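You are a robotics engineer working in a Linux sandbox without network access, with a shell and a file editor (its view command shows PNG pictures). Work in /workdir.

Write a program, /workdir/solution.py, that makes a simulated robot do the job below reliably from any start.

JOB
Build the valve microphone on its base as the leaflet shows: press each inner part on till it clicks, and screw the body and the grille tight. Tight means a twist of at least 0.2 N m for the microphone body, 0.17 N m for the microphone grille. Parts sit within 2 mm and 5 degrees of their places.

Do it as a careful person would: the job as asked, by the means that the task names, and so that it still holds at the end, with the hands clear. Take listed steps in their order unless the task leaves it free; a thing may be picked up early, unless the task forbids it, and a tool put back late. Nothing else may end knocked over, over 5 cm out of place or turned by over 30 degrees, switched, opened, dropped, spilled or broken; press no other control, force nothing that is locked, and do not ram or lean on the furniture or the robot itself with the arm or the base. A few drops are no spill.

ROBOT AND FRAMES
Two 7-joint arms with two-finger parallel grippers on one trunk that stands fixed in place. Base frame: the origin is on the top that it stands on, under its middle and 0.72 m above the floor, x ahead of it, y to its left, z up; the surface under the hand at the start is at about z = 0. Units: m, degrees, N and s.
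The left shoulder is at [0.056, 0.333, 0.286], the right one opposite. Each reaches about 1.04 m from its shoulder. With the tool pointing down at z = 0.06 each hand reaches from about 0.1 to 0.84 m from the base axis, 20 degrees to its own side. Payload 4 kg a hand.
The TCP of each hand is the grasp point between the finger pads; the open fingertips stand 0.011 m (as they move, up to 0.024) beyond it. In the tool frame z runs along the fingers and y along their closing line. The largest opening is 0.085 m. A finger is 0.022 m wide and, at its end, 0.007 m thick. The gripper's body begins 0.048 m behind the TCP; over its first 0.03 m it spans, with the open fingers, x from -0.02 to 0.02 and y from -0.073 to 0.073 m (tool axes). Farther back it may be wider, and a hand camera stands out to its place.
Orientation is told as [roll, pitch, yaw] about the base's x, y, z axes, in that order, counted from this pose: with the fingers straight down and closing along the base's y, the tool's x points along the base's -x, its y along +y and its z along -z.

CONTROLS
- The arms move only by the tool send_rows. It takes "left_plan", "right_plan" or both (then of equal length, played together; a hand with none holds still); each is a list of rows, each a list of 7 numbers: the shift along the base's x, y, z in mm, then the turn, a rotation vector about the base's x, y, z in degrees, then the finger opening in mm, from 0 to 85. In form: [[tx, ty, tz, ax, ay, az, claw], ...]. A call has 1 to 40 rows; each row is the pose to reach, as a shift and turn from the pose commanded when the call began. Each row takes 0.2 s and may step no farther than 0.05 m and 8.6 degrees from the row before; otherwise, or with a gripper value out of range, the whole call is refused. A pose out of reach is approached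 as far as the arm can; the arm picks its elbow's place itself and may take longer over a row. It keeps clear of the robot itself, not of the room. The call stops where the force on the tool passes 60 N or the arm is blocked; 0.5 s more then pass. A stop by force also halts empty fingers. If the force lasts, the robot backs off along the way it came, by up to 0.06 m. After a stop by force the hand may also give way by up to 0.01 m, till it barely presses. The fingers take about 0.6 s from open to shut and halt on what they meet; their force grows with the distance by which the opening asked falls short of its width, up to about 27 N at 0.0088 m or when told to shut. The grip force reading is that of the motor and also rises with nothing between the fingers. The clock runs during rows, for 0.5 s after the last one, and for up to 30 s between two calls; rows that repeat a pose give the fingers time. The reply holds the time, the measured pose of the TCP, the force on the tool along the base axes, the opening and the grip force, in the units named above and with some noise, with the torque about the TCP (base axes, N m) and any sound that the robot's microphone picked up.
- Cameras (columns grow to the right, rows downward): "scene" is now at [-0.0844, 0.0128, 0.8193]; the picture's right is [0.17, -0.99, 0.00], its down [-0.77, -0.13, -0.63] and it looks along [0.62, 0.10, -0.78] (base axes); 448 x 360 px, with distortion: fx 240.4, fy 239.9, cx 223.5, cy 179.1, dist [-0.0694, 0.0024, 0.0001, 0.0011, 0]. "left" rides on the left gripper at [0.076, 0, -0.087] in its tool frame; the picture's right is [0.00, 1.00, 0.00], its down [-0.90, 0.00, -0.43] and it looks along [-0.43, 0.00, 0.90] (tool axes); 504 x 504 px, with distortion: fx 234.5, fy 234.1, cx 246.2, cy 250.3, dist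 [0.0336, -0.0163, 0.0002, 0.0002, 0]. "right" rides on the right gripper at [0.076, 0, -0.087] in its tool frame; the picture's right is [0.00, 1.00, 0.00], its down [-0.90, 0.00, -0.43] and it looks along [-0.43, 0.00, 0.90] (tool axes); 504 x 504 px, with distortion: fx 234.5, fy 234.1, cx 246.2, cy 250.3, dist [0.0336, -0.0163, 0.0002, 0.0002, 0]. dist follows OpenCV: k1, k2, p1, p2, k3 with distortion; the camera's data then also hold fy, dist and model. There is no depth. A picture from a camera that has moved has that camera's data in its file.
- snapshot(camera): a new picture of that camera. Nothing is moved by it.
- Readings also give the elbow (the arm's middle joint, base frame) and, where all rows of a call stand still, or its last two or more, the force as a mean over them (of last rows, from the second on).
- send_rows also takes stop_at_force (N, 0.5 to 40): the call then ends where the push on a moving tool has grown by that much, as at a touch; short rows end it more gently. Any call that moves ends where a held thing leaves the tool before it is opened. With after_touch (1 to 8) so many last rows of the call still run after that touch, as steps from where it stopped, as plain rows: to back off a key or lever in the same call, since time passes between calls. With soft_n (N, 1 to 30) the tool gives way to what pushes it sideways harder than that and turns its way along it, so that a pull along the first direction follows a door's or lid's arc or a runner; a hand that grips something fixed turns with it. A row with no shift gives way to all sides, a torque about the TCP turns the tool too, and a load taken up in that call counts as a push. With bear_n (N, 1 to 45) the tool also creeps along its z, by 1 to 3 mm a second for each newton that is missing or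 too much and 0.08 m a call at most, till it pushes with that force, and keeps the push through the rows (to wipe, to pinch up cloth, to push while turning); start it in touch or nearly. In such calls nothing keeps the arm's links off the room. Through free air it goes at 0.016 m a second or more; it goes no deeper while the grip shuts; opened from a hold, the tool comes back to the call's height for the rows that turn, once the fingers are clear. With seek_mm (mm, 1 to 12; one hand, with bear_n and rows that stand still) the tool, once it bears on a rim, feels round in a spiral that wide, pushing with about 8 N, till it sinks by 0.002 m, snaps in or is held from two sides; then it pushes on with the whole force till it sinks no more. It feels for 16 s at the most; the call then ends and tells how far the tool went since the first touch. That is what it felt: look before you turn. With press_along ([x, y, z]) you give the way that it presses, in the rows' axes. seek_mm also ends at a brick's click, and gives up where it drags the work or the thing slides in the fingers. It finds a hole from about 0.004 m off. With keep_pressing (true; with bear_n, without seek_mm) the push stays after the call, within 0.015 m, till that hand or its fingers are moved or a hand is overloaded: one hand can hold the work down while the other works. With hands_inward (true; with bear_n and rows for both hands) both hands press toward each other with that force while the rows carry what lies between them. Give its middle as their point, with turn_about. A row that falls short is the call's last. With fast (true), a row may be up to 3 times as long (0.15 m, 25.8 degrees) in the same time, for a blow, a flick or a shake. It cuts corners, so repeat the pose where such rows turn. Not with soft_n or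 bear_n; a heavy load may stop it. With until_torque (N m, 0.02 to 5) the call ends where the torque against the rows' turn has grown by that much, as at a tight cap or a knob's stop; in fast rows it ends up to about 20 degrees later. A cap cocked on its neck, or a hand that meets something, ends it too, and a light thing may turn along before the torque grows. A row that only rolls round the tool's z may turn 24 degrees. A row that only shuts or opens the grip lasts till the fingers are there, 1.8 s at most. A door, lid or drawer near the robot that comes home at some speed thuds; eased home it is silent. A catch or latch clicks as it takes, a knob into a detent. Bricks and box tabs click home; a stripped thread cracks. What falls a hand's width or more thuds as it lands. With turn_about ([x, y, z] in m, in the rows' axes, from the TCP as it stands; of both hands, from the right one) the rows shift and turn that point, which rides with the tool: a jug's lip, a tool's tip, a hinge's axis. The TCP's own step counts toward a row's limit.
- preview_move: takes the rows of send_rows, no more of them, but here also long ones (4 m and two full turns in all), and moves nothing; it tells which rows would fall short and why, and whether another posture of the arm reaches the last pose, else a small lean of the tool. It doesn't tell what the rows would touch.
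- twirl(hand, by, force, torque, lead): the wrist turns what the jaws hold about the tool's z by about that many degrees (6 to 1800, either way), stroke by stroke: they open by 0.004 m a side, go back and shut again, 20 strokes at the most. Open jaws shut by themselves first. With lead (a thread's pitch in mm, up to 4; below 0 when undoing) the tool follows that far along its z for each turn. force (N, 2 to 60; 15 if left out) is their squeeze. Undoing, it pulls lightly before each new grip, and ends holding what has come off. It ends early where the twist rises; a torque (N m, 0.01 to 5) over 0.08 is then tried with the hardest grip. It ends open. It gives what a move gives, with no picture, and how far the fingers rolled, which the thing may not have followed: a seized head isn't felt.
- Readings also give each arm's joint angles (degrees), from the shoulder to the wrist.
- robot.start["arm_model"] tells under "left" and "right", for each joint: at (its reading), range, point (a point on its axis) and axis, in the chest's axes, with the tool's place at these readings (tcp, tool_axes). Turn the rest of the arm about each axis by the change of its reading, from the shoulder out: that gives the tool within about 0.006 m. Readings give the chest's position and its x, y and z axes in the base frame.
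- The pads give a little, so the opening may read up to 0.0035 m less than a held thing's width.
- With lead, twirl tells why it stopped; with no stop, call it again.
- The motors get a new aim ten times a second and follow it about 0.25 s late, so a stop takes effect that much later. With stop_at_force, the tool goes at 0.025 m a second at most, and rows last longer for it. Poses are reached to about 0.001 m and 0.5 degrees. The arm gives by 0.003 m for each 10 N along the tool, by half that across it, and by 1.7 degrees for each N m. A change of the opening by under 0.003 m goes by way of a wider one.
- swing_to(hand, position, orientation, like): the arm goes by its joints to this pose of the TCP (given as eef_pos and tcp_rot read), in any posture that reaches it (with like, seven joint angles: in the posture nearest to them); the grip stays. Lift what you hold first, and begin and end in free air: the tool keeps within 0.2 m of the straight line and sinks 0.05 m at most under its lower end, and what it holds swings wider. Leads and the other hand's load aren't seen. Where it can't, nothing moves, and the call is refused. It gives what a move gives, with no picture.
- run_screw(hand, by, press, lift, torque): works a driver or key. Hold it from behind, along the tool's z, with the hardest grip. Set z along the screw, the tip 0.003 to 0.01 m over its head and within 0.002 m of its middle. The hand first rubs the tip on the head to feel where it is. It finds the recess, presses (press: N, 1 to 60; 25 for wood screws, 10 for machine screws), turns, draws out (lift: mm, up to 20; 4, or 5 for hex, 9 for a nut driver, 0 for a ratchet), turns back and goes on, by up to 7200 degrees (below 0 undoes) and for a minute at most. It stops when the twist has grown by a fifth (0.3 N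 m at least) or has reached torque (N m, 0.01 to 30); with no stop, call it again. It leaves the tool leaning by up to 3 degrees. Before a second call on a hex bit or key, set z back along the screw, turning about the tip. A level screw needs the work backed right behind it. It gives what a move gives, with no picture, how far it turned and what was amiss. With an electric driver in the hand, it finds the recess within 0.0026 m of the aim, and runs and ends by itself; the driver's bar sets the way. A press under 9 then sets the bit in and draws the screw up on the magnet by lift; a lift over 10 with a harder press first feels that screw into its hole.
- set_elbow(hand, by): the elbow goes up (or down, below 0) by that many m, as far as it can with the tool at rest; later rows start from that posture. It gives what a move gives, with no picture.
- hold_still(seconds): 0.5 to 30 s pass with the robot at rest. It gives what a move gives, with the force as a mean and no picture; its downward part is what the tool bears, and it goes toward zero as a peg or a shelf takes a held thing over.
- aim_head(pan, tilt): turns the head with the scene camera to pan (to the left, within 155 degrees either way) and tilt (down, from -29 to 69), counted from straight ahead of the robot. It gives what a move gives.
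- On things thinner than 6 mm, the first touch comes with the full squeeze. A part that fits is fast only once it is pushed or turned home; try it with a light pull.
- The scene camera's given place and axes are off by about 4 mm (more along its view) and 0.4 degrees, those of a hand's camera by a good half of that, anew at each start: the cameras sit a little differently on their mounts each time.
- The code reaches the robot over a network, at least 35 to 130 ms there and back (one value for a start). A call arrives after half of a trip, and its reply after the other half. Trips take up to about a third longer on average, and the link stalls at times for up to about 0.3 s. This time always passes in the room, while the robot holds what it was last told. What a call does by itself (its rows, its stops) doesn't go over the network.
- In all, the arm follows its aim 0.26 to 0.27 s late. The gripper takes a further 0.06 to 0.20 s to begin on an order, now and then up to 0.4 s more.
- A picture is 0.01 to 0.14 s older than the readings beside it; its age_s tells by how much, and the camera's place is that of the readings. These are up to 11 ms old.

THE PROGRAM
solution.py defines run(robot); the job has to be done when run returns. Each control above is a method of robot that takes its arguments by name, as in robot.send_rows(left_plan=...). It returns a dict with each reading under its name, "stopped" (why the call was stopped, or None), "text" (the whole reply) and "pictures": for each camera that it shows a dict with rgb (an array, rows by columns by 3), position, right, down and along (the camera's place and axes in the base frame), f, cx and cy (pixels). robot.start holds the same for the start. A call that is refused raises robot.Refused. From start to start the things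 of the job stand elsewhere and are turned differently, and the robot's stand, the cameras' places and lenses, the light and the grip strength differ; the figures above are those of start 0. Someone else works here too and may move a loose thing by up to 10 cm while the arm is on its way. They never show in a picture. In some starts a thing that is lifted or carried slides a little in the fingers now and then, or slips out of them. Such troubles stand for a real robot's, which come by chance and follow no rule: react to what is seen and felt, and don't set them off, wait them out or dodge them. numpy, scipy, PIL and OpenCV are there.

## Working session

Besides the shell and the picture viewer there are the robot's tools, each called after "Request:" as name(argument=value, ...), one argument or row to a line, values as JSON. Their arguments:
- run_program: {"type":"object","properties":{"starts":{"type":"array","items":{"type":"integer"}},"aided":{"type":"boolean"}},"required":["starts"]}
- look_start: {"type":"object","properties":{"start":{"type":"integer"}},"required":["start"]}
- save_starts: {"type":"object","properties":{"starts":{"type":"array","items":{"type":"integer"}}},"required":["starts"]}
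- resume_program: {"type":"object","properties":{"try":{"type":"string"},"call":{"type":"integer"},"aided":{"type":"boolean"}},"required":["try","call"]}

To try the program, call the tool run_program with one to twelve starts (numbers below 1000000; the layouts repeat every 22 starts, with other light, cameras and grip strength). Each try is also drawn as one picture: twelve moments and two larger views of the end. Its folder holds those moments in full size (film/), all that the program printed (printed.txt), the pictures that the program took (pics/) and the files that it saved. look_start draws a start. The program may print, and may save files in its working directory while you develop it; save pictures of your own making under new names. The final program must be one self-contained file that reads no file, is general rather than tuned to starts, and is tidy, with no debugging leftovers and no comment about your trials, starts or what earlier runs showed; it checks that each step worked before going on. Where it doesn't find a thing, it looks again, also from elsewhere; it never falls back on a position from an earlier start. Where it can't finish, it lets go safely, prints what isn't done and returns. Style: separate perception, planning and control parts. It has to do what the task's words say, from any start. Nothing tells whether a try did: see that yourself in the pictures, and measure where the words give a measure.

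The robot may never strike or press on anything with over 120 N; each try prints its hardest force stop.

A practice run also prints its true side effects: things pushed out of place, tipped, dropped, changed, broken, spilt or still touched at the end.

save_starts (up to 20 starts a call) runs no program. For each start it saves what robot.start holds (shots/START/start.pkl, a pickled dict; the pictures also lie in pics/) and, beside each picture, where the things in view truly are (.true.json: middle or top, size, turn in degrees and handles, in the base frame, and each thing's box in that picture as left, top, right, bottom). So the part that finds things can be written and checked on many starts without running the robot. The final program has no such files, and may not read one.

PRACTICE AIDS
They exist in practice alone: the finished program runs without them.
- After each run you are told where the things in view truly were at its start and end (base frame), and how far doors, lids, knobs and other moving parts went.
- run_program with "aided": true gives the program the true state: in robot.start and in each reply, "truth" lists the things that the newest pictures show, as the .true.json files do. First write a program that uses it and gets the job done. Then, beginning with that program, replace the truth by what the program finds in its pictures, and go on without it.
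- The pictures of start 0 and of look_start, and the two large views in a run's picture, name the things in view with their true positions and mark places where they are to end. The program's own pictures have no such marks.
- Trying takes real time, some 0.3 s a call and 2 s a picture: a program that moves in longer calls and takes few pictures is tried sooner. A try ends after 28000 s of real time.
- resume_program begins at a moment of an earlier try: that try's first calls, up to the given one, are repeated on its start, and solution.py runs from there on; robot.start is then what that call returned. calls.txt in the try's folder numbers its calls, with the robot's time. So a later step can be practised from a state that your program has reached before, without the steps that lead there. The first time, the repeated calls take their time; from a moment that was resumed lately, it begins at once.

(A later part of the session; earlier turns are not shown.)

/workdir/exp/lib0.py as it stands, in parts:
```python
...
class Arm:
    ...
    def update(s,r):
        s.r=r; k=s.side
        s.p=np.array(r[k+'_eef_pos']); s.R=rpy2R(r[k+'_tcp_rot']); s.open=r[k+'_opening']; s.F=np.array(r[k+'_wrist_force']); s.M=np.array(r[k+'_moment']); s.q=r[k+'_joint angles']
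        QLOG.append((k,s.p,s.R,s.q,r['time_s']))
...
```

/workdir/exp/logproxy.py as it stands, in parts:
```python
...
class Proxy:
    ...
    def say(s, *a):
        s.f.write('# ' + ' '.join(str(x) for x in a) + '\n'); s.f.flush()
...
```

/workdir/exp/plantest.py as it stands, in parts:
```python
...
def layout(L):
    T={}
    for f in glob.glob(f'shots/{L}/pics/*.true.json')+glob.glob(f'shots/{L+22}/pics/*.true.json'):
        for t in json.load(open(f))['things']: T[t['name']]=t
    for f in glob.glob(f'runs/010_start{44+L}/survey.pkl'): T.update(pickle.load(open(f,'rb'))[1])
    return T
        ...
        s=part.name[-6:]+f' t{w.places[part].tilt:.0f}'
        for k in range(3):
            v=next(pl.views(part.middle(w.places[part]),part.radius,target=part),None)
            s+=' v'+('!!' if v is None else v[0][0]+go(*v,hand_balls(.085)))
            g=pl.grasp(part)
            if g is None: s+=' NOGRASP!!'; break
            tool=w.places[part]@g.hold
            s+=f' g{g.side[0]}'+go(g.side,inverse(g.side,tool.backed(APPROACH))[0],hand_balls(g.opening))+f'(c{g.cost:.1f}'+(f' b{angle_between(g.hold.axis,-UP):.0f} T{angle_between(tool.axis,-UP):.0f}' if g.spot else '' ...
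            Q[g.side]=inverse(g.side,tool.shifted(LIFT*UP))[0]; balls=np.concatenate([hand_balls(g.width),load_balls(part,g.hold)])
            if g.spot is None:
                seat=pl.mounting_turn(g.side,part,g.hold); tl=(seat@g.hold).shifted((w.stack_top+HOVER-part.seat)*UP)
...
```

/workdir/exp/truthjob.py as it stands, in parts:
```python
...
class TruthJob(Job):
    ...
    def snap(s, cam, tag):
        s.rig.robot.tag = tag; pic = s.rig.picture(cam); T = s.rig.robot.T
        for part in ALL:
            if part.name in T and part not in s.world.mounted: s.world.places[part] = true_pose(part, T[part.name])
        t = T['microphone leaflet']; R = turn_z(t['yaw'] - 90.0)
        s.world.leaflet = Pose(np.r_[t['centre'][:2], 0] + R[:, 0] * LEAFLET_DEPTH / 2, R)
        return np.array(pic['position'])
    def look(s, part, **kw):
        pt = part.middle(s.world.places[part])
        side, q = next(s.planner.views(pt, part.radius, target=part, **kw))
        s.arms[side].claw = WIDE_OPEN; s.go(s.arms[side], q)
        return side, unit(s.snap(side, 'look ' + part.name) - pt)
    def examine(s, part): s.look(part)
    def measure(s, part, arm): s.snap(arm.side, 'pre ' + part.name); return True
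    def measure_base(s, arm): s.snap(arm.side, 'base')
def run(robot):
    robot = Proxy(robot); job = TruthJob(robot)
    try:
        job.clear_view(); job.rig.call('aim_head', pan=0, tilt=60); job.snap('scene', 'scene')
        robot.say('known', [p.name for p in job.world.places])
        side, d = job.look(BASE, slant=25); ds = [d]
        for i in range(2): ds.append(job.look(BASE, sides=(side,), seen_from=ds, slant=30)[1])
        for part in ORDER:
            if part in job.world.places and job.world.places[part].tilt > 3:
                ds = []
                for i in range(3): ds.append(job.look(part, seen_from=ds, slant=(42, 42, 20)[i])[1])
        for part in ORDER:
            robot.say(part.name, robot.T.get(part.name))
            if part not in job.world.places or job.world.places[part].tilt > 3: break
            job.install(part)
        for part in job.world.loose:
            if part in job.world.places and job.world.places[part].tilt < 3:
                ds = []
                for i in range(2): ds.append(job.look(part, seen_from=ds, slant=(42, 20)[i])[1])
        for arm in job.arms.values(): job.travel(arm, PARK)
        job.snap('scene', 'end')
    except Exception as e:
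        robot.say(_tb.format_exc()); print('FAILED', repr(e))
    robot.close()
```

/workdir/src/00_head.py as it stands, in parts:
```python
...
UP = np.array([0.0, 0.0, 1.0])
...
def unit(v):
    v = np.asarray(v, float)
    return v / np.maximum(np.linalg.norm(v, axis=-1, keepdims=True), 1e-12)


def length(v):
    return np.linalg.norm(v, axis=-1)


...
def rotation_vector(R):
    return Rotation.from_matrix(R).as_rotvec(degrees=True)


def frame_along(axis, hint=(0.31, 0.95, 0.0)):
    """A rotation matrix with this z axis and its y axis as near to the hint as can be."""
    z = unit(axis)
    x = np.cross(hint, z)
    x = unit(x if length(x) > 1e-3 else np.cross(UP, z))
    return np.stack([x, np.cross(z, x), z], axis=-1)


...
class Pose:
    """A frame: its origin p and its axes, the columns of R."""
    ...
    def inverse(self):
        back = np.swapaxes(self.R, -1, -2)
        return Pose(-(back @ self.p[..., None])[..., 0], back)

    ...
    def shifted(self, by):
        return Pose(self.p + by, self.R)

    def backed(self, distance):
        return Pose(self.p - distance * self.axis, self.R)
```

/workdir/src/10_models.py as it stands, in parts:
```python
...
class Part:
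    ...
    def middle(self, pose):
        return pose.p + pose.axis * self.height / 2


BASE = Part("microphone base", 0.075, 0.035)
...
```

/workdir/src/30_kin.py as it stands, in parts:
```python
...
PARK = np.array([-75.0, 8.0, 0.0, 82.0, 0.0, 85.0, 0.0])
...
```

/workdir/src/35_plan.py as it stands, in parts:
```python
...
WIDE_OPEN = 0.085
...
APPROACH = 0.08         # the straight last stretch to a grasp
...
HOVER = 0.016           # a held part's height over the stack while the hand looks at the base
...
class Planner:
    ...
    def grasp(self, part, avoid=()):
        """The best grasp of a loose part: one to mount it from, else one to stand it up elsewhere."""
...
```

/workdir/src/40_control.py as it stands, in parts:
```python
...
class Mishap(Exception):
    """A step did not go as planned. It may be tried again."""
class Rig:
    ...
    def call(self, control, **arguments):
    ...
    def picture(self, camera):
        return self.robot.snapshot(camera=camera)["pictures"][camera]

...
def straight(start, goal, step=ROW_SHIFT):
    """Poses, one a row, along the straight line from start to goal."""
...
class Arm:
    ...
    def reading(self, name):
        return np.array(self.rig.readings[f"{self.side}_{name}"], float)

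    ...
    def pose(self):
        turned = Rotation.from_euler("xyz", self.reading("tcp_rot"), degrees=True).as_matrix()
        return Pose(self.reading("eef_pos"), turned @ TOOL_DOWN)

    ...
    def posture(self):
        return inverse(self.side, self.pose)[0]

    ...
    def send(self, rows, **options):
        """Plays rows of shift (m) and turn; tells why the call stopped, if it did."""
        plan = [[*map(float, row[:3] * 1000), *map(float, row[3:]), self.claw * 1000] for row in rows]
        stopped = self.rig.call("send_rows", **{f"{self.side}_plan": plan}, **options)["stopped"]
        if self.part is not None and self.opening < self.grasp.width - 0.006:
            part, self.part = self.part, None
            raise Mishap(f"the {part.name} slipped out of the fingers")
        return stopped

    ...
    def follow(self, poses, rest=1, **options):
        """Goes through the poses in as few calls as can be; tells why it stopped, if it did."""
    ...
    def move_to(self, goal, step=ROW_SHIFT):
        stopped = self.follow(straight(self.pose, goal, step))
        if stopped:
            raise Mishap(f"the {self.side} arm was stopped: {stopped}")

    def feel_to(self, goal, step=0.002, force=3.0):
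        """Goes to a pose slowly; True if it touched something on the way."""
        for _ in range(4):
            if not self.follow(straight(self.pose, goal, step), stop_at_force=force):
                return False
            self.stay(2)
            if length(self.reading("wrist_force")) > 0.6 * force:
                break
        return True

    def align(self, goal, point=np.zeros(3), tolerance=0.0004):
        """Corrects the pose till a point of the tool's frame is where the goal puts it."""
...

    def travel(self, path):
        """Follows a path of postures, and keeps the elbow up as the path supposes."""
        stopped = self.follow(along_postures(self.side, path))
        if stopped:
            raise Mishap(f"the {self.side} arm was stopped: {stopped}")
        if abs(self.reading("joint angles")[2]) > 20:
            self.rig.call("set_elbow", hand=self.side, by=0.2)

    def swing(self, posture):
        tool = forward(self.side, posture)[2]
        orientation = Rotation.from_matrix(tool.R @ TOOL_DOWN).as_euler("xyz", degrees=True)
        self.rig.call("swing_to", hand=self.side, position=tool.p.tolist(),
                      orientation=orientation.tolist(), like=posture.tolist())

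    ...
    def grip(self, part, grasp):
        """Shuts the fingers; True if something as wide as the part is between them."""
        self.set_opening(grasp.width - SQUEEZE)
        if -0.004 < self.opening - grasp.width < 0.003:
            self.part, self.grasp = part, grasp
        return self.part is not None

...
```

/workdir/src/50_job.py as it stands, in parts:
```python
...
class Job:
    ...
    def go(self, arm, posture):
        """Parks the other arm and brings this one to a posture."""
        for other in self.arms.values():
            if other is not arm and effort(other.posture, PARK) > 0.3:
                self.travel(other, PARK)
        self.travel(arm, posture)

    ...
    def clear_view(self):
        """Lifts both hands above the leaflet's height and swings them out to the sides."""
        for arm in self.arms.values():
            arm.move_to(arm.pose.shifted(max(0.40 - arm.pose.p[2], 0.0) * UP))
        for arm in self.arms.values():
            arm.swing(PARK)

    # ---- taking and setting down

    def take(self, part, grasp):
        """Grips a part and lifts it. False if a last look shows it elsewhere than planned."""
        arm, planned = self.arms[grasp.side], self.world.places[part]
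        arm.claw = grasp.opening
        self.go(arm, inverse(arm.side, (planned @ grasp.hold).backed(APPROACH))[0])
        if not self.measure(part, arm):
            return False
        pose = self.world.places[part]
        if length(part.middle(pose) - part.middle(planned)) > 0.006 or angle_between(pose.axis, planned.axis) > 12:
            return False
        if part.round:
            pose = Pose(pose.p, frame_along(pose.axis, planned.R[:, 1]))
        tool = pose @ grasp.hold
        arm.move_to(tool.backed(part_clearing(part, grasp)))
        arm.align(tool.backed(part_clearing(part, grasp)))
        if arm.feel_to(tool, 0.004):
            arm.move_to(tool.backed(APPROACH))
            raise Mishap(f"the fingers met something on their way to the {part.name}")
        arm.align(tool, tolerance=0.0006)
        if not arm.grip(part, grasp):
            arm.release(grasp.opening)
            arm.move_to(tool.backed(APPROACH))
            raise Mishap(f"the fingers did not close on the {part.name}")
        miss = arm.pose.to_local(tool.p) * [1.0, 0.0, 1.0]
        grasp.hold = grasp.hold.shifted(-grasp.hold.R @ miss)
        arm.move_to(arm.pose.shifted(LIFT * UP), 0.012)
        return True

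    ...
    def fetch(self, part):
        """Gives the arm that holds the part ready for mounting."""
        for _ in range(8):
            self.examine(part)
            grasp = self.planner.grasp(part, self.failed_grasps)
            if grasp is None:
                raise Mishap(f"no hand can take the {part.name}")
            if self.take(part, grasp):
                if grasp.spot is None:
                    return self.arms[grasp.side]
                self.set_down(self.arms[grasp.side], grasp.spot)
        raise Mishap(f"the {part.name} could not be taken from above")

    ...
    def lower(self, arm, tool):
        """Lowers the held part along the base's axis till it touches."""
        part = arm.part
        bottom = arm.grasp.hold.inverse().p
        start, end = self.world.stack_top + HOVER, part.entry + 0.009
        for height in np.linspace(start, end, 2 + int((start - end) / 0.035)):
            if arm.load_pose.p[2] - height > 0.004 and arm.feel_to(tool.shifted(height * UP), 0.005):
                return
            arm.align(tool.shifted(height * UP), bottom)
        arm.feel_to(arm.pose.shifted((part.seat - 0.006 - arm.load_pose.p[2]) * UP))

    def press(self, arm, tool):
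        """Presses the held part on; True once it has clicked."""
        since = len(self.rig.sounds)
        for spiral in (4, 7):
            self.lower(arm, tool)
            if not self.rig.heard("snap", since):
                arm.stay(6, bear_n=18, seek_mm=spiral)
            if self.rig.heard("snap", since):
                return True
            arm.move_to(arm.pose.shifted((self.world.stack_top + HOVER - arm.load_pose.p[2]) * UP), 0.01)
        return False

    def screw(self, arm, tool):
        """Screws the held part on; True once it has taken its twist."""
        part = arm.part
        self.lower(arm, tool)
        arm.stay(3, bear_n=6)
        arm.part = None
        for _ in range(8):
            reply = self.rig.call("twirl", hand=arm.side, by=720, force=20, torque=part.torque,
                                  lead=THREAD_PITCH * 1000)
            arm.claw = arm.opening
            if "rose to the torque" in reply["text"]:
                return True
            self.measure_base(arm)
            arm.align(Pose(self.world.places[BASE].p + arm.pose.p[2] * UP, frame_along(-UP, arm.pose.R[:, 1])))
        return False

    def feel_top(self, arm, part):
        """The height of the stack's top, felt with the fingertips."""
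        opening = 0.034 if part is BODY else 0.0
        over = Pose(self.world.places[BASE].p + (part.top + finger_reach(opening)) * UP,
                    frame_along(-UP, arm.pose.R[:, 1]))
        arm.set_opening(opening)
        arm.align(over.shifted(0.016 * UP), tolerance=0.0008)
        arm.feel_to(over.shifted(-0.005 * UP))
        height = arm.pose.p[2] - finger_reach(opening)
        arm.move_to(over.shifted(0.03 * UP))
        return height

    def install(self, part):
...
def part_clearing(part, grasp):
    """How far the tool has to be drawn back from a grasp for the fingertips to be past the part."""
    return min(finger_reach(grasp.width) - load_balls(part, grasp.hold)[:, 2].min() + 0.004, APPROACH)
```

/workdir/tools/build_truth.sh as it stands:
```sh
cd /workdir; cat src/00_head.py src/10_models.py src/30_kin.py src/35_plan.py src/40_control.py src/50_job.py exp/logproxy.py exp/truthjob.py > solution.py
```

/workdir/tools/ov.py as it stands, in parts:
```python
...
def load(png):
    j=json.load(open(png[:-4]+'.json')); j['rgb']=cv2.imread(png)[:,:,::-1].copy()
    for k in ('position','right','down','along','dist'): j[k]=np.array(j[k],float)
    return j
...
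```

```bash
cd /workdir; awk '/^# microphone valve/,/^# valve damper/' runs/011_start67/log.txt | sed 's/ M=\[[^]]*\]//' | cut -c1-215; awk '/^# microphone body/,/^# capsule mount/' runs/011_start67/log.txt | tail -32 | cut -c1-330
```

```text
# microphone valve {'name': 'microphone valve', 'centre': [0.799, 0.278, 0.027], 'size': [0.021, 0.021, 0.053], 'yaw': 128.0, 'tilt': 0, 'foot_top_z': [0.0, 0.053]}
90 t=151.5  l 28x[282.9,72.3,60.5,-73.9,-20.2,124.6,85.0]  p=[0.7708,0.2722,0.1853] r=[53.3,-33.9,-71.6] F=[0.6,-1.2,-0.5] o=0.0848 q=[-10,44,-22,106,-19,-30,-101] 
91 t=152.8 set_elbow l  {'by': 0.2} p=[0.771,0.2725,0.1856] r=[53.3,-33.8,-71.6] F=[0.2,-0.4,0.4] o=0.0848 q=[-5,42,-15,106,-13,-29,-110] ['left hand out of reach,approached as far as the arm can: row 1']
92 snapshot left look microphone valve
93 t=159.2  l 27x[6.5,2.5,-76.6,77.0,25.5,-94.6,np.float64(45.0)]  p=[0.7785,0.2743,0.1077] r=[-0.2,15.0,-171.8] F=[-0.3,0.0,-0.9] o=0.0448 q=[0,57,-15,54,20,56,-25] 
94 snapshot left pre microphone valve
95 t=160.2  l 2x[6.5,1.7,-27.0,-0.2,-0.0,-0.3,np.float64(45.0)]  p=[0.7854,0.2769,0.0806] r=[-0.1,15.0,-172.3] F=[0.0,-0.4,-0.4] o=0.0448 q=[0,60,-15,54,21,54,-24] 
96 t=161.2  l 2x[-0.4,-0.9,0.1,-0.1,-0.0,0.3,np.float64(45.0)]  p=[0.7855,0.2757,0.0822] r=[0.4,14.9,-171.6] F=[0.2,0.2,0.3] o=0.0448 q=[0,60,-15,54,20,54,-24] 
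97 t=162.2  l 2x[-0.5,0.3,-1.5,0.4,-0.0,-0.3,np.float64(45.0)]  p=[0.784,0.2764,0.0794] r=[-0.2,15.0,-172.3] F=[0.6,0.0,0.1] o=0.0448 q=[0,60,-15,54,21,53,-24] 
98 t=163.3  l 2x[1.0,-0.4,1.3,-0.2,-0.0,0.2,np.float64(45.0)]  p=[0.7851,0.2761,0.081] r=[-0.1,15.0,-172.3] F=[-0.2,0.0,0.5] o=0.0448 q=[0,60,-15,54,21,54,-24] 
99 t=166.7  l 14x[12.9,1.8,-49.3,-0.1,-0.0,0.3,np.float64(45.0)] {'stop_at_force': 3.0} p=[0.7978,0.2779,0.0316] r=[-0.1,15.0,-171.8] F=[0.7,0.2,-0.7] o=0.0448 q=[0,65,-16,51,23,51,-25] 
100 t=168.3  l 3x[0.0,0.0,0.0,0.0,0.0,0.0,11.0]  p=[0.7978,0.2778,0.0315] r=[-0.1,15.0,-171.8] F=[0.1,0.6,0.4] o=0.0212 q=[0,65,-16,51,23,51,-25] 
101 t=169.7  l 4x[0.0,0.0,30.0,0.0,0.0,0.0,11.0]  p=[0.7974,0.2779,0.0618] r=[-0.1,15.0,-171.8] F=[0.3,0.3,-0.9] o=0.0212 q=[0,63,-16,50,22,54,-24] 
102 t=173.0  l 12x[-108.6,-7.9,-0.3,-0.1,-0.0,-8.2,11.0]  p=[0.6878,0.2703,0.0612] r=[0.2,15.1,-179.8] F=[0.5,0.2,-0.2] o=0.0212 q=[-4,50,-17,82,25,36,-25] 
103 t=174.0  l 2x[1.0,-0.3,-15.7,0.2,0.1,-0.1,11.0]  p=[0.6893,0.2702,0.046] r=[0.1,15.1,-179.8] F=[-0.5,-0.3,0.8] o=0.0212 q=[-3,51,-17,82,26,35,-25] 
104 t=177.0  l 17x[-0.5,-0.2,-22.5,0.1,0.1,-0.2,11.0] {'stop_at_force': 2.0} p=[0.6897,0.2692,0.0315] r=[0.1,15.1,179.9] F=[0.5,-0.1,0.5] o=0.0212 q=[-3,53,-16,83,26,33,-26] ['stopped in row 13 (left hand): the forc
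105 t=178.0  l 2x[0.0,0.0,0.0,0.0,0.0,0.0,11.0]  p=[0.6897,0.2692,0.0316] r=[0.1,15.1,179.9] F=[-0.5,-0.5,0.3] o=0.0212 q=[-3,53,-16,83,26,33,-26] 
106 t=179.1  l 7x[-0.9,0.8,-8.1,0.1,0.1,0.1,11.0] {'stop_at_force': 2.0} p=[0.6895,0.2697,0.0315] r=[0.1,15.1,179.9] F=[-0.5,0.0,1.4] o=0.0212 q=[-3,52,-16,83,26,33,-26] ['stopped in row 3 (left hand): the force on 
107 t=180.1  l 2x[0.0,0.0,0.0,0.0,0.0,0.0,11.0]  p=[0.6895,0.2697,0.0316] r=[0.1,15.1,179.9] F=[0.9,-0.1,-0.1] o=0.0212 q=[-3,52,-16,83,26,33,-26] 
108 t=181.2  l 7x[-0.7,0.3,-8.1,0.1,0.1,0.1,11.0] {'stop_at_force': 2.0} p=[0.6894,0.2697,0.0316] r=[0.1,15.1,179.9] F=[0.9,0.3,1.0] o=0.0212 q=[-3,52,-16,83,26,33,-26] ['stopped in row 3 (left hand): the force on t
109 t=182.2  l 2x[0.0,0.0,0.0,0.0,0.0,0.0,11.0]  p=[0.6894,0.2696,0.0316] r=[0.1,15.1,179.9] F=[-0.2,0.1,0.3] o=0.0212 q=[-3,52,-16,83,26,33,-26] 
110 t=183.3  l 7x[-0.6,0.4,-8.1,0.1,0.1,0.1,11.0] {'stop_at_force': 2.0} p=[0.6895,0.2696,0.0316] r=[0.1,15.1,179.9] F=[-0.7,0.0,0.5] o=0.0212 q=[-3,52,-16,83,26,33,-26] ['stopped in row 3 (left hand): the force on 
111 t=184.3  l 2x[0.0,0.0,0.0,0.0,0.0,0.0,11.0]  p=[0.6895,0.2696,0.0316] r=[0.1,15.1,179.9] F=[-0.6,1.1,1.4] o=0.0212 q=[-3,52,-16,83,26,33,-26] 
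112 t=185.7  l 3x[0.0,0.0,0.0,0.0,0.0,0.0,45.0]  p=[0.6886,0.2696,0.0315] r=[-0.4,15.1,179.8] F=[0.1,0.1,0.9] o=0.0451 q=[-2,52,-15,83,26,33,-26] 
113 t=187.5  l 6x[-20.8,-0.5,77.2,0.0,0.0,0.0,45.0]  p=[0.669,0.2705,0.1087] r=[-0.4,15.1,179.8] F=[0.2,-0.3,-0.5] o=0.0451 q=[-4,44,-18,85,23,40,-24] 
114 t=193.3  l 25x[-5.0,-6.0,77.6,-80.5,-19.6,100.3,85.0]  p=[0.6635,0.2632,0.1858] r=[53.4,-34.3,-72.9] F=[0.2,-0.5,0.5] o=0.0849 q=[-11,37,-24,126,-14,-43,-109] 
115 t=194.5 set_elbow l  {'by': 0.2} p=[0.6634,0.2629,0.1857] r=[53.4,-34.2,-73.0] F=[0.1,0.3,0.4] o=0.0849 q=[-4,35,-14,127,-9,-42,-118] ['left hand out of reach,approached as far as the arm can: row 1']
116 snapshot left look microphone valve
117 t=200.2  l 24x[27.6,7.1,-53.9,60.7,34.4,-97.9,np.float64(45.0)]  p=[0.6915,0.2694,0.1316] r=[0.2,0.1,-165.1] F=[0.1,-0.5,0.4] o=0.0452 q=[-1,54,-15,55,13,72,-27] 
118 snapshot left pre microphone valve
119 t=201.4  l 3x[-0.5,0.6,-50.8,0.2,0.1,0.1,np.float64(45.0)]  p=[0.6912,0.271,0.0806] r=[-0.3,0.2,-165.1] F=[0.1,-0.2,-0.5] o=0.0452 q=[0,57,-14,59,13,66,-28] 
120 t=203.2  l 2x[-0.2,-1.0,0.2,-0.3,0.1,0.1,np.float64(45.0)]  p=[0.6912,0.2702,0.0821] r=[0.2,0.1,-165.1] F=[0.8,1.0,-0.5] o=0.0452 q=[-1,57,-14,59,13,66,-28] 
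121 t=205.0  l 2x[-0.2,-0.2,-1.3,0.2,0.1,0.1,np.float64(45.0)]  p=[0.6914,0.2699,0.0799] r=[0.0,-0.3,-164.6] F=[0.0,-0.3,-0.8] o=0.0452 q=[-1,57,-15,58,14,67,-28] 
122 t=206.0  l 2x[-0.4,0.1,0.9,0.1,-0.3,-0.4,np.float64(45.0)]  p=[0.6901,0.2699,0.082] r=[-0.3,0.3,-165.1] F=[-0.6,0.4,-0.1] o=0.0452 q=[-1,57,-15,59,14,66,-28] 
123 t=207.0  l 2x[0.9,0.1,-1.2,-0.4,0.2,0.1,np.float64(45.0)]  p=[0.6912,0.27,0.0793] r=[0.2,0.1,-165.1] F=[0.9,-0.1,0.2] o=0.0452 q=[-1,57,-15,59,14,66,-28] 
124 t=208.0  l 2x[-0.2,0.0,1.5,0.2,0.1,0.1,np.float64(45.0)]  p=[0.6913,0.2692,0.0815] r=[0.1,-0.4,-165.1] F=[-0.8,0.2,0.5] o=0.0452 q=[-1,57,-15,58,14,67,-28] 
125 t=210.3  l 9x[-0.3,0.8,-29.7,0.2,-0.4,0.1,np.float64(45.0)] {'stop_at_force': 3.0} p=[0.6902,0.27,0.0514] r=[-0.3,0.2,-165.1] F=[-1.3,-1.0,-0.2] o=0.0452 q=[-1,59,-14,60,14,62,-29] 
126 t=211.3  l 2x[0.8,0.0,0.4,-0.3,0.1,0.1,np.float64(45.0)]  p=[0.6914,0.2706,0.0517] r=[0.2,0.1,-164.6] F=[-0.2,0.3,0.1] o=0.0452 q=[-1,59,-15,60,14,62,-29] 
127 t=212.3  l 2x[-0.4,-0.6,0.1,0.2,0.1,-0.4,np.float64(45.0)]  p=[0.6913,0.2701,0.0522] r=[0.1,-0.4,-165.1] F=[0.2,0.0,0.0] o=0.0452 q=[-1,59,-15,59,14,64,-28] 
128 t=213.9  l 3x[0.0,0.0,0.0,0.0,0.0,0.0,11.0]  p=[0.691,0.2701,0.0521] r=[0.0,-0.4,-165.1] F=[0.1,0.7,1.0] o=0.0208 q=[-1,59,-15,59,14,64,-28] 
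129 t=215.3  l 4x[0.0,0.0,30.0,0.0,0.0,0.0,11.0]  p=[0.6912,0.2701,0.082] r=[0.0,-0.4,-165.1] F=[0.1,-0.3,-0.7] o=0.0208 q=[-1,57,-15,58,14,67,-28] 
130 t=219.1  l 15x[-202.2,-70.1,57.1,-0.0,-0.4,-29.9,11.0]  p=[0.4877,0.1997,0.1396] r=[-0.2,0.0,165.1] F=[-0.2,-0.1,0.0] o=0.0208 q=[0,32,-25,100,17,52,-17] 
131 t=220.3 set_elbow l  {'by': 0.2} p=[0.4877,0.1997,0.1399] r=[-0.2,0.0,165.1] F=[-0.1,0.4,-0.3] o=0.0208 q=[5,31,-17,100,11,51,-12] ['left hand out of reach,approached as far as the arm can: row 1']
132 snapshot left base
133 t=221.4  l 2x[1.3,0.3,-0.8,-0.2,0.1,-0.1,11.0]  p=[0.4891,0.1998,0.1387] r=[0.3,0.2,165.1] F=[-0.7,-1.1,-1.3] o=0.0208 q=[5,31,-17,100,11,50,-12] 
134 t=222.4  l 2x[-0.1,0.2,0.4,0.3,0.1,-0.1,11.0]  p=[0.4889,0.1998,0.1396] r=[-0.2,0.1,164.6] F=[0.0,0.0,-0.3] o=0.0208 q=[5,31,-17,100,11,51,-12] 
135 t=223.6  l 3x[0.1,0.2,-7.5,-0.2,0.1,0.4,11.0] {'stop_at_force': 3.0} p=[0.49,0.2002,0.1315] r=[-0.2,0.1,165.1] F=[-0.3,0.4,0.3] o=0.0208 q=[6,32,-16,100,12,49,-12] 
136 t=224.5  l 2x[-1.0,-0.2,0.6,-0.2,0.1,-0.1,11.0]  p=[0.4893,0.2004,0.1327] r=[0.5,-0.2,165.1] F=[-1.1,0.3,-0.1] o=0.0208 q=[5,32,-17,100,11,50,-12] 
137 t=227.1  l 12x[0.0,0.0,-21.6,0.0,0.0,0.0,11.0] {'stop_at_force': 3.0} p=[0.4892,0.2002,0.1169] r=[0.3,-0.3,165.1] F=[-0.7,-2.0,-2.1] o=0.0208 q=[5,33,-16,101,12,48,-12] ['heard: snap','stopped in row 10 (left ha
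138 t=228.1  l 2x[0.0,0.0,0.0,0.0,0.0,0.0,11.0]  p=[0.4893,0.2002,0.1169] r=[0.4,-0.3,165.2] F=[-1.6,-0.8,-2.5] o=0.0208 q=[5,33,-16,101,12,48,-12] 
139 t=229.5  l 3x[0.0,0.0,0.0,0.0,0.0,0.0,37.0]  p=[0.4893,0.2003,0.1179] r=[0.4,-0.3,165.2] F=[-0.5,0.6,-1.1] o=0.0376 q=[5,33,-16,101,12,48,-12] 
140 t=230.9  l 4x[0.0,0.0,45.1,0.0,0.0,0.0,37.0]  p=[0.489,0.2002,0.163] r=[0.4,-0.3,165.2] F=[0.0,-0.2,0.2] o=0.0376 q=[4,29,-17,98,10,55,-11] 
141 t=232.6  l 3x[0.0,0.0,0.0,0.0,0.0,0.0,0.0]  p=[0.489,0.2002,0.163] r=[0.4,-0.3,165.2] F=[0.6,1.4,-0.1] o=0.0001 q=[4,29,-17,98,10,55,-11] 
142 t=233.5  l 2x[0.0,-0.2,-4.9,0.3,-0.4,0.0,0.0]  p=[0.4891,0.1999,0.1577] r=[-0.2,0.0,165.2] F=[0.2,0.3,-0.3] o=0.0001 q=[5,29,-17,99,10,54,-12] 
143 t=236.3  l 12x[-0.1,0.1,-20.6,-0.2,0.1,0.0,0.0] {'stop_at_force': 3.0} p=[0.4888,0.2004,0.1417] r=[-0.2,0.0,165.2] F=[0.8,0.3,1.2] o=0.0001 q=[6,31,-16,100,11,51,-12] ['stopped in row 11 (left hand): the force o
144 t=237.3  l 2x[0.0,0.0,0.0,0.0,0.0,0.0,0.0]  p=[0.4889,0.2004,0.1417] r=[-0.2,0.0,165.2] F=[-0.6,-0.3,-0.8] o=0.0001 q=[6,31,-16,100,11,51,-12] 
145 t=238.3  l 4x[0.1,-0.4,-4.6,-0.2,0.1,0.0,0.0] {'stop_at_force': 3.0} p=[0.4892,0.2007,0.1417] r=[0.3,0.1,165.2] F=[0.1,0.4,-0.1] o=0.0001 q=[5,31,-17,100,11,51,-12] ['stopped in row 3 (left hand): the force on t
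146 t=239.3  l 2x[0.0,0.0,0.0,0.0,0.0,0.0,0.0]  p=[0.4891,0.2006,0.1417] r=[0.3,0.1,165.2] F=[0.6,-0.2,-0.1] o=0.0001 q=[5,31,-17,100,11,51,-12] 
147 t=240.5  l 4x[-0.1,-0.6,-4.6,0.3,0.0,0.0,0.0] {'stop_at_force': 3.0} p=[0.4893,0.2006,0.1417] r=[0.3,0.1,165.2] F=[1.0,0.6,0.3] o=0.0001 q=[5,31,-17,100,11,51,-11] ['stopped in row 3 (left hand): the force on th
148 t=241.5  l 2x[0.0,0.0,0.0,0.0,0.0,0.0,0.0]  p=[0.4893,0.2006,0.1417] r=[0.3,0.1,165.2] F=[-0.6,0.2,0.8] o=0.0001 q=[5,31,-17,100,11,51,-11] 
149 t=242.6  l 4x[-0.3,-0.6,-4.6,0.3,0.0,0.0,0.0] {'stop_at_force': 3.0} p=[0.4893,0.2001,0.1418] r=[-0.2,0.0,165.2] F=[0.2,-0.1,1.0] o=0.0001 q=[6,31,-16,100,11,51,-12] ['stopped in row 3 (left hand): the force on 
150 t=243.5  l 2x[0.0,0.0,0.0,0.0,0.0,0.0,0.0]  p=[0.4893,0.2003,0.1418] r=[-0.2,0.0,165.2] F=[-0.7,0.0,0.9] o=0.0001 q=[6,31,-16,100,11,51,-12] 
151 t=244.5  l 2x[-0.3,-0.3,30.3,-0.2,0.1,0.0,0.0]  p=[0.4893,0.2013,0.1734] r=[-0.2,0.1,165.2] F=[0.4,0.6,-0.2] o=0.0001 q=[5,28,-17,98,10,56,-11] 
# valve damper {'name': 'valve damper', 'centre': [0.944, 0.135, 0.008], 'size': [0.029, 0.029, 0.015], 'yaw': -37.0, 'tilt': 0, 'foot_top_z': [0.0, 0.015]}
244 t=379.1  l 2x[0.4,0.1,0.3,-0.1,-0.1,0.0,42.0]  p=[0.4884,0.2,0.1955] r=[-0.1,-0.1,165.0] F=[-0.1,-0.2,-1.8] M=[0.01,-0.02,0.01] o=0.0519 q=[10,26,-9,96,5,59,-6] 
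245 t=380.1  l 2x[0.5,0.0,0.0,-0.1,-0.1,0.0,42.0]  p=[0.4892,0.1998,0.1953] r=[0.4,0.0,165.0] F=[0.0,-0.6,-2.7] M=[-0.02,-0.03,0.0] o=0.0519 q=[10,26,-10,96,4,59,-6] 
246 t=381.1  l 2x[-0.3,0.2,0.2,0.4,-0.1,0.0,42.0]  p=[0.4883,0.1997,0.1961] r=[-0.2,0.4,165.0] F=[0.6,0.5,-1.8] M=[0.01,-0.02,-0.01] o=0.0519 q=[10,25,-9,96,5,59,-6] 
247 t=383.3  l 8x[0.6,0.3,-31.6,-0.1,0.4,-0.0,42.0] {'stop_at_force': 3.0} p=[0.4899,0.1999,0.1644] r=[-0.1,-0.1,164.9] F=[-0.8,-0.2,-1.9] M=[0.0,-0.01,-0.01] o=0.0519 q=[10,28,-9,98,5,54,-6] 
248 t=384.3  l 2x[-1.0,0.1,0.1,-0.1,-0.1,0.1,42.0]  p=[0.4887,0.2,0.1641] r=[-0.1,0.0,164.9] F=[-0.4,0.3,-1.2] M=[-0.01,-0.04,0.04] o=0.0519 q=[10,28,-9,98,5,54,-6] 
249 t=386.6  l 8x[0.2,0.0,-30.6,-0.1,0.0,0.1,42.0] {'stop_at_force': 3.0} p=[0.4886,0.2004,0.1335] r=[0.4,0.0,164.9] F=[-0.4,1.5,-2.4] M=[-0.04,-0.01,0.0] o=0.0519 q=[10,31,-9,101,5,49,-6] 
250 t=387.6  l 2x[0.3,-0.4,0.0,0.4,-0.1,0.1,42.0]  p=[0.4886,0.2002,0.1331] r=[-0.1,-0.2,164.9] F=[-0.2,0.3,-1.2] M=[-0.02,0.01,0.0] o=0.0519 q=[11,31,-8,101,6,49,-7] 
251 t=388.6  l 2x[0.3,-0.2,0.4,-0.1,-0.2,0.1,42.0]  p=[0.4896,0.1994,0.1334] r=[-0.1,-0.2,164.9] F=[-0.1,0.5,-1.4] M=[-0.02,-0.04,-0.01] o=0.0519 q=[11,31,-8,100,6,49,-7] 
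252 t=389.6  l 2x[-0.7,0.6,0.1,-0.1,-0.2,0.1,42.0]  p=[0.4888,0.2009,0.1339] r=[-0.2,0.4,165.4] F=[0.0,0.1,-1.9] M=[0.01,-0.04,0.0] o=0.0519 q=[11,30,-8,101,6,49,-8] 
253 t=390.6  l 2x[0.1,-0.9,-0.4,-0.1,0.4,-0.4,42.0]  p=[0.4886,0.2001,0.1334] r=[0.4,0.0,164.9] F=[0.6,0.5,-1.6] M=[0.02,-0.02,-0.01] o=0.0519 q=[10,31,-9,101,5,49,-6] 
254 t=391.6  l 2x[0.3,-0.1,0.1,0.4,-0.1,0.1,42.0]  p=[0.4887,0.1997,0.134] r=[0.0,-0.1,164.9] F=[-0.2,-0.3,-1.5] M=[0.03,0.01,-0.04] o=0.0519 q=[11,31,-9,100,6,49,-7] 
255 t=393.9  l 14x[0.0,0.0,-25.5,0.0,0.0,0.0,42.0] {'stop_at_force': 3.0} p=[0.4891,0.1999,0.1203] r=[-0.1,-0.1,164.9] F=[-0.1,-0.9,-2.1] M=[0.01,0.01,0.04] o=0.0519 q=[11,32,-8,101,6,47,-7] ['stopped in row 9 (left hand): the force on the tool changed by as much as was asked']
256 t=394.9  l 2x[0.0,0.0,0.0,0.0,0.0,0.0,42.0]  p=[0.4891,0.1999,0.1203] r=[-0.1,-0.1,164.9] F=[0.7,-0.5,-1.8] M=[0.03,-0.05,-0.02] o=0.0519 q=[11,32,-8,101,6,47,-7] 
257 t=396.1  l 3x[0.0,0.0,0.0,0.0,0.0,0.0,42.0] {'bear_n': 6} p=[0.4891,0.1999,0.1203] r=[-0.1,-0.2,164.9] F=[-2.8,2.8,4.3] M=[0.06,0.06,0.01] o=0.0519 q=[11,32,-8,101,6,47,-7] 
258 t=444.8 twirl l  {'by': 720,'force': 20,'torque': 0.3,'lead': 1.5} p=[0.4886,0.1999,0.1177] r=[0.0,-0.7,-15.1] F=[-0.5,-0.1,-0.1] M=[0.02,0.01,0.0] o=0.0653 q=[-16,43,-53,102,42,56,141] ['fingers rolled: 720.0','strokes: 5']
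259 snapshot left base
260 t=445.9  l 2x[0.4,0.1,0.0,0.2,0.7,0.0,65.3]  p=[0.4889,0.2002,0.118] r=[0.1,0.1,-15.1] F=[0.6,-0.2,-0.6] M=[0.02,0.01,0.01] o=0.0653 q=[-16,44,-53,101,41,58,142] 
261 t=485.1 twirl l  {'by': 720,'force': 20,'torque': 0.3,'lead': 1.5} p=[0.4889,0.1996,0.1167] r=[0.1,-0.5,49.5] F=[0.4,-0.1,-0.3] M=[-0.02,-0.01,-0.02] o=0.0653 q=[-6,37,-36,101,28,51,88] ['fingers rolled: 350.0','strokes: 4','stopped: the twist at the wrist rose to the torque asked for']
262 t=486.2  l 3x[0.0,0.0,0.0,0.0,0.0,0.0,68.0]  p=[0.4889,0.1996,0.1166] r=[0.1,-0.5,49.5] F=[0.4,-0.3,0.0] M=[0.02,0.01,0.0] o=0.0684 q=[-6,37,-36,101,28,51,88] 
263 t=487.8  l 5x[0.0,0.0,66.4,0.0,0.0,0.0,68.0]  p=[0.4889,0.1987,0.1825] r=[0.1,-0.5,49.5] F=[-0.3,-0.8,0.2] M=[-0.04,-0.03,0.0] o=0.0684 q=[-9,32,-39,96,23,60,92] 
264 t=489.2  l 3x[0.0,0.0,0.0,0.0,0.0,0.0,34.0]  p=[0.4889,0.1987,0.1825] r=[0.1,-0.5,49.5] F=[0.4,-0.4,0.5] M=[-0.01,-0.01,-0.02] o=0.0344 q=[-9,32,-39,96,23,60,92] 
265 t=490.2  l 2x[0.1,1.3,-5.4,-0.4,0.2,0.0,34.0]  p=[0.4889,0.1997,0.177] r=[-0.2,-0.1,49.5] F=[0.8,-0.4,0.2] M=[0.02,0.01,0.01] o=0.0344 q=[-9,32,-39,97,23,59,92] 
266 t=493.0  l 12x[0.1,0.3,-20.9,0.1,0.2,0.0,34.0] {'stop_at_force': 3.0} p=[0.4894,0.201,0.1615] r=[0.1,0.2,49.6] F=[-0.5,0.5,0.5] M=[0.0,0.03,-0.02] o=0.0344 q=[-9,34,-39,98,24,58,92] ['stopped in row 11 (left hand): the force on the tool changed by as much as was asked']
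267 t=493.9  l 2x[0.0,0.0,0.0,0.0,0.0,0.0,34.0]  p=[0.4894,0.201,0.1615] r=[0.2,0.2,49.6] F=[-0.8,-0.1,0.5] M=[-0.02,-0.02,0.01] o=0.0344 q=[-9,34,-39,98,24,58,92] 
268 t=495.1  l 4x[-0.4,-1.0,-5.4,0.0,-0.3,-0.1,34.0] {'stop_at_force': 3.0} p=[0.4896,0.2007,0.1615] r=[0.1,0.2,49.6] F=[-0.4,0.3,-0.6] M=[-0.01,0.01,0.01] o=0.0344 q=[-9,34,-39,98,24,58,92] ['stopped in row 3 (left hand): the force on the tool changed by as much as was asked']
269 t=496.1  l 2x[0.0,0.0,0.0,0.0,0.0,0.0,34.0]  p=[0.4896,0.2007,0.1615] r=[0.1,0.2,49.6] F=[-0.5,-0.5,-0.2] M=[-0.01,-0.01,0.06] o=0.0344 q=[-9,34,-39,98,24,58,92] 
270 t=497.3  l 4x[-0.6,-0.7,-5.4,0.1,-0.2,-0.1,34.0] {'stop_at_force': 3.0} p=[0.4891,0.2008,0.1614] r=[0.0,0.1,49.6] F=[-0.5,0.8,0.6] M=[-0.01,-0.02,-0.02] o=0.0344 q=[-9,34,-39,98,24,57,92] ['stopped in row 3 (left hand): the force on the tool changed by as much as was asked']
271 t=498.2  l 2x[0.0,0.0,0.0,0.0,0.0,0.0,34.0]  p=[0.4892,0.2007,0.1614] r=[0.0,0.1,49.6] F=[0.4,-0.1,1.1] M=[0.02,0.01,-0.02] o=0.0344 q=[-9,34,-39,98,24,57,92] 
272 t=499.2  l 4x[-0.2,-0.7,-5.3,0.1,-0.1,-0.1,34.0] {'stop_at_force': 3.0} p=[0.4893,0.2006,0.1614] r=[0.0,0.1,49.6] F=[-0.3,-0.1,0.5] M=[0.0,-0.01,-0.03] o=0.0344 q=[-9,34,-39,98,24,57,92] ['stopped in row 2 (left hand): the force on the tool changed by as much as was asked']
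273 t=500.2  l 2x[0.0,0.0,0.0,0.0,0.0,0.0,34.0]  p=[0.4893,0.2007,0.1614] r=[0.0,0.0,49.6] F=[0.1,0.0,0.3] M=[0.01,0.01,0.0] o=0.0344 q=[-9,34,-39,98,24,57,92] 
274 t=501.2  l 2x[-0.3,-0.7,29.7,0.0,0.0,-0.1,34.0]  p=[0.4895,0.2013,0.1904] r=[0.0,0.0,49.6] F=[0.8,1.5,-0.2] M=[0.03,-0.03,0.02] o=0.0344 q=[-10,31,-40,95,22,62,94] 
# capsule mount {'name': 'capsule mount', 'centre': [0.264, 0.019, 0.011], 'size': [0.041, 0.041, 0.021], 'yaw': -77.0, 'tilt': 0, 'foot_top_z': [0.0, 0.021]}
```

```bash
cd /workdir; python - <<'E'
s=open('src/40_control.py').read()
a=s.index('    def feel_to('); b=s.index('    def travel(')
s=s[:a]+'''    def steered(self, goal, point):
        """A pose that puts a point of the tool's frame where the goal does, sparing small turns.

        The joints' play makes a small turn cost more accuracy than it gains.
        """
        R = self.pose.R
        if length(rotation_vector(goal.R @ R.T)) > 0.9:
            return goal
        return Pose(goal.p + (goal.R - R) @ point, R)

    def feel_to(self, goal, step=0.002, force=3.0, point=np.zeros(3)):
        """Goes to a pose slowly; True if it touched something. A touch counts when it repeats."""
        since = len(self.rig.sounds)
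        for attempt in range(5):
            before = self.pose
            if not self.follow(straight(before, self.steered(goal, point), step), stop_at_force=force):
                return False
            progress = (self.pose.p - before.p) @ unit(goal.p - before.p)
            if self.rig.sounds[since:] or attempt and progress < 0.0007:
                break
            step = min(step, 0.002)
        return True

'''+s[b:]
s=s.replace('''        if abs(self.reading("joint angles")[2]) > 20:''','''        if abs(self.reading("joint angles")[2]) > 35:''')
s=s.replace("self.claw * 1000] for row","float(self.claw * 1000)] for row")
open('src/40_control.py','w').write(s)
s=open('src/50_job.py').read()
s=s.replace('''        for arm in self.arms.values():
            arm.swing(PARK)
''','''        for arm in self.arms.values():
            try:
                arm.swing(PARK)
            except Mishap:
                arm.swing(np.r_[(arm.posture[0] + PARK[0]) / 2, PARK[1:]])
                arm.swing(PARK)
''')
a=s.index('        arm.move_to(tool.backed(part_clearing'); b=s.index('        if not arm.grip(part, grasp)')
s=s[:a]+'''        clearing = part_clearing(part, grasp)
        arm.move_to(tool.backed(clearing + 0.008), 0.025)
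        if not self.measure(part, arm, "near"):
            return False
        if length(part.middle(self.world.places[part]) - part.middle(pose)) > 0.004:
            arm.move_to(tool.backed(APPROACH))
            return False
        for back in (clearing / 2, 0.0):
            if arm.feel_to(tool.backed(back), 0.004):
                arm.move_to(tool.backed(APPROACH))
                raise Mishap(f"the fingers met something on their way to the {part.name}")
'''+s[b:]
s=s.replace('''        miss = arm.pose.to_local''','''        self.snap(arm.side, "held " + part.name)
        miss = arm.pose.to_local''')
a=s.index('        start, end = self.world.stack_top + HOVER'); b=s.index('    def press(')
s=s[:a]+'''        start, near = self.world.stack_top + HOVER, part.entry + 0.011
        heights = np.linspace(start, near, 2 + int((start - near) / 0.035))[1:]
        for height in (*heights, part.entry + 0.007, part.entry + 0.003, part.seat - 0.006):
            step = 0.005 if height >= near else 0.002
            if arm.feel_to(tool.shifted(height * UP), step, point=bottom):
                return

'''+s[b:]
s=s.replace('''        for _ in range(8):
            reply = self.rig.call("twirl", hand=arm.side, by=720,''','''        for by in (180, 720, 720, 720, 720):
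            reply = self.rig.call("twirl", hand=arm.side, by=by,''')
s=s.replace('''            arm.align(Pose(self.world.places[BASE].p + arm.pose.p[2] * UP, frame_along(-UP, arm.pose.R[:, 1])))
''','''            centred = Pose(self.world.places[BASE].p + arm.pose.p[2] * UP, frame_along(-UP, arm.pose.R[:, 1]))
            if length(centred.p - arm.pose.p) > 0.0008:
                arm.move_to(arm.steered(centred, np.zeros(3)))
''')
s=s.replace('''        arm.align(over.shifted(0.016 * UP), tolerance=0.0008)
''','''        arm.move_to(over.shifted(0.015 * UP))
''')
open('src/50_job.py','w').write(s)

import json,glob,pickle
out=[]
for L in range(22):
    T={}
    for f in glob.glob(f'shots/{L}/pics/*.true.json')+glob.glob(f'shots/{L+22}/pics/*.true.json'):
        for t in json.load(open(f))['things']: T[t['name']]=t
    for f in glob.glob(f'runs/010_start{44+L}/survey.pkl'): T.update(pickle.load(open(f,'rb'))[1])
    out.append({k:{a:b for a,b in v.items() if a!='box'} for k,v in T.items() if k.split()[0] in('microphone','output','round','valve','capsule')})
pickle.dump(out,open('exp/layouts.pkl','wb'))
open('exp/layouts.py','w').write('LAYOUTS = '+repr(out)+'\n')
print([len(o) for o in out])
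s=open('exp/truthjob.py').read()
s=s.replace("def measure(s, part, arm): s.snap(arm.side, 'pre ' + part.name); return True","def measure(s, part, arm, tag='pre'): s.snap(arm.side, tag + ' ' + part.name); return True")
s=s.replace("        job.clear_view(); job.rig.call('aim_head', pan=0, tilt=60); job.snap('scene', 'scene')\n","""        job.clear_view(); job.rig.call('aim_head', pan=0, tilt=60); robot.tag = 'scene'; job.rig.picture('scene')
        best = min(LAYOUTS, key=lambda T: length(np.array(T[BASE.name]['centre']) - robot.T[BASE.name]['centre']))
        robot.T.update({k: v for k, v in best.items() if k not in robot.T})
        job.rig.call('aim_head', pan=25, tilt=50); job.snap('scene', 'scene2'); job.rig.call('aim_head', pan=0, tilt=60)
""")
s=s.replace("            job.install(part)\n","""            for k in range(3):
                try: job.install(part); break
                except Mishap as e:
                    robot.say('MISHAP', e); print('MISHAP', e)
                    if any(a.part for a in job.arms.values()) or k == 2: raise
                    for arm in job.arms.values(): arm.claw = WIDE_OPEN; job.travel(arm, PARK)
                    job.snap('scene', 'again'); robot.say(robot.T.get(part.name))
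                    if job.world.places[part].tilt > 3: job.look(part); job.look(part, slant=20); raise
""")
s=s.replace("""        for part in job.world.loose:
            if part in job.world.places and job.world.places[part].tilt < 3:
                ds = []
                for i in range(2): ds.append(job.look(part, seen_from=ds, slant=(42, 20)[i])[1])
""","""        for part in job.world.loose:
            if part in job.world.places and job.world.places[part].tilt < 3:
                job.look(part); g = job.planner.grasp(part)
                if g is None: continue
                arm = job.arms[g.side]; arm.claw = g.opening
                job.go(arm, inverse(arm.side, (job.world.places[part] @ g.hold).backed(APPROACH))[0]); job.measure(part, arm)
""")
open('exp/truthjob.py','w').write(s)
E
sed -i 's#exp/logproxy.py exp/truthjob.py#exp/logproxy.py exp/layouts.py exp/truthjob.py#' tools/build_truth.sh; sh tools/build_truth.sh; python -c "import solution"
```

```text
[12, 12, 12, 12, 12, 12, 12, 12, 12, 12, 12, 12, 12, 12, 11, 12, 12, 11, 12, 12, 11, 12]
```

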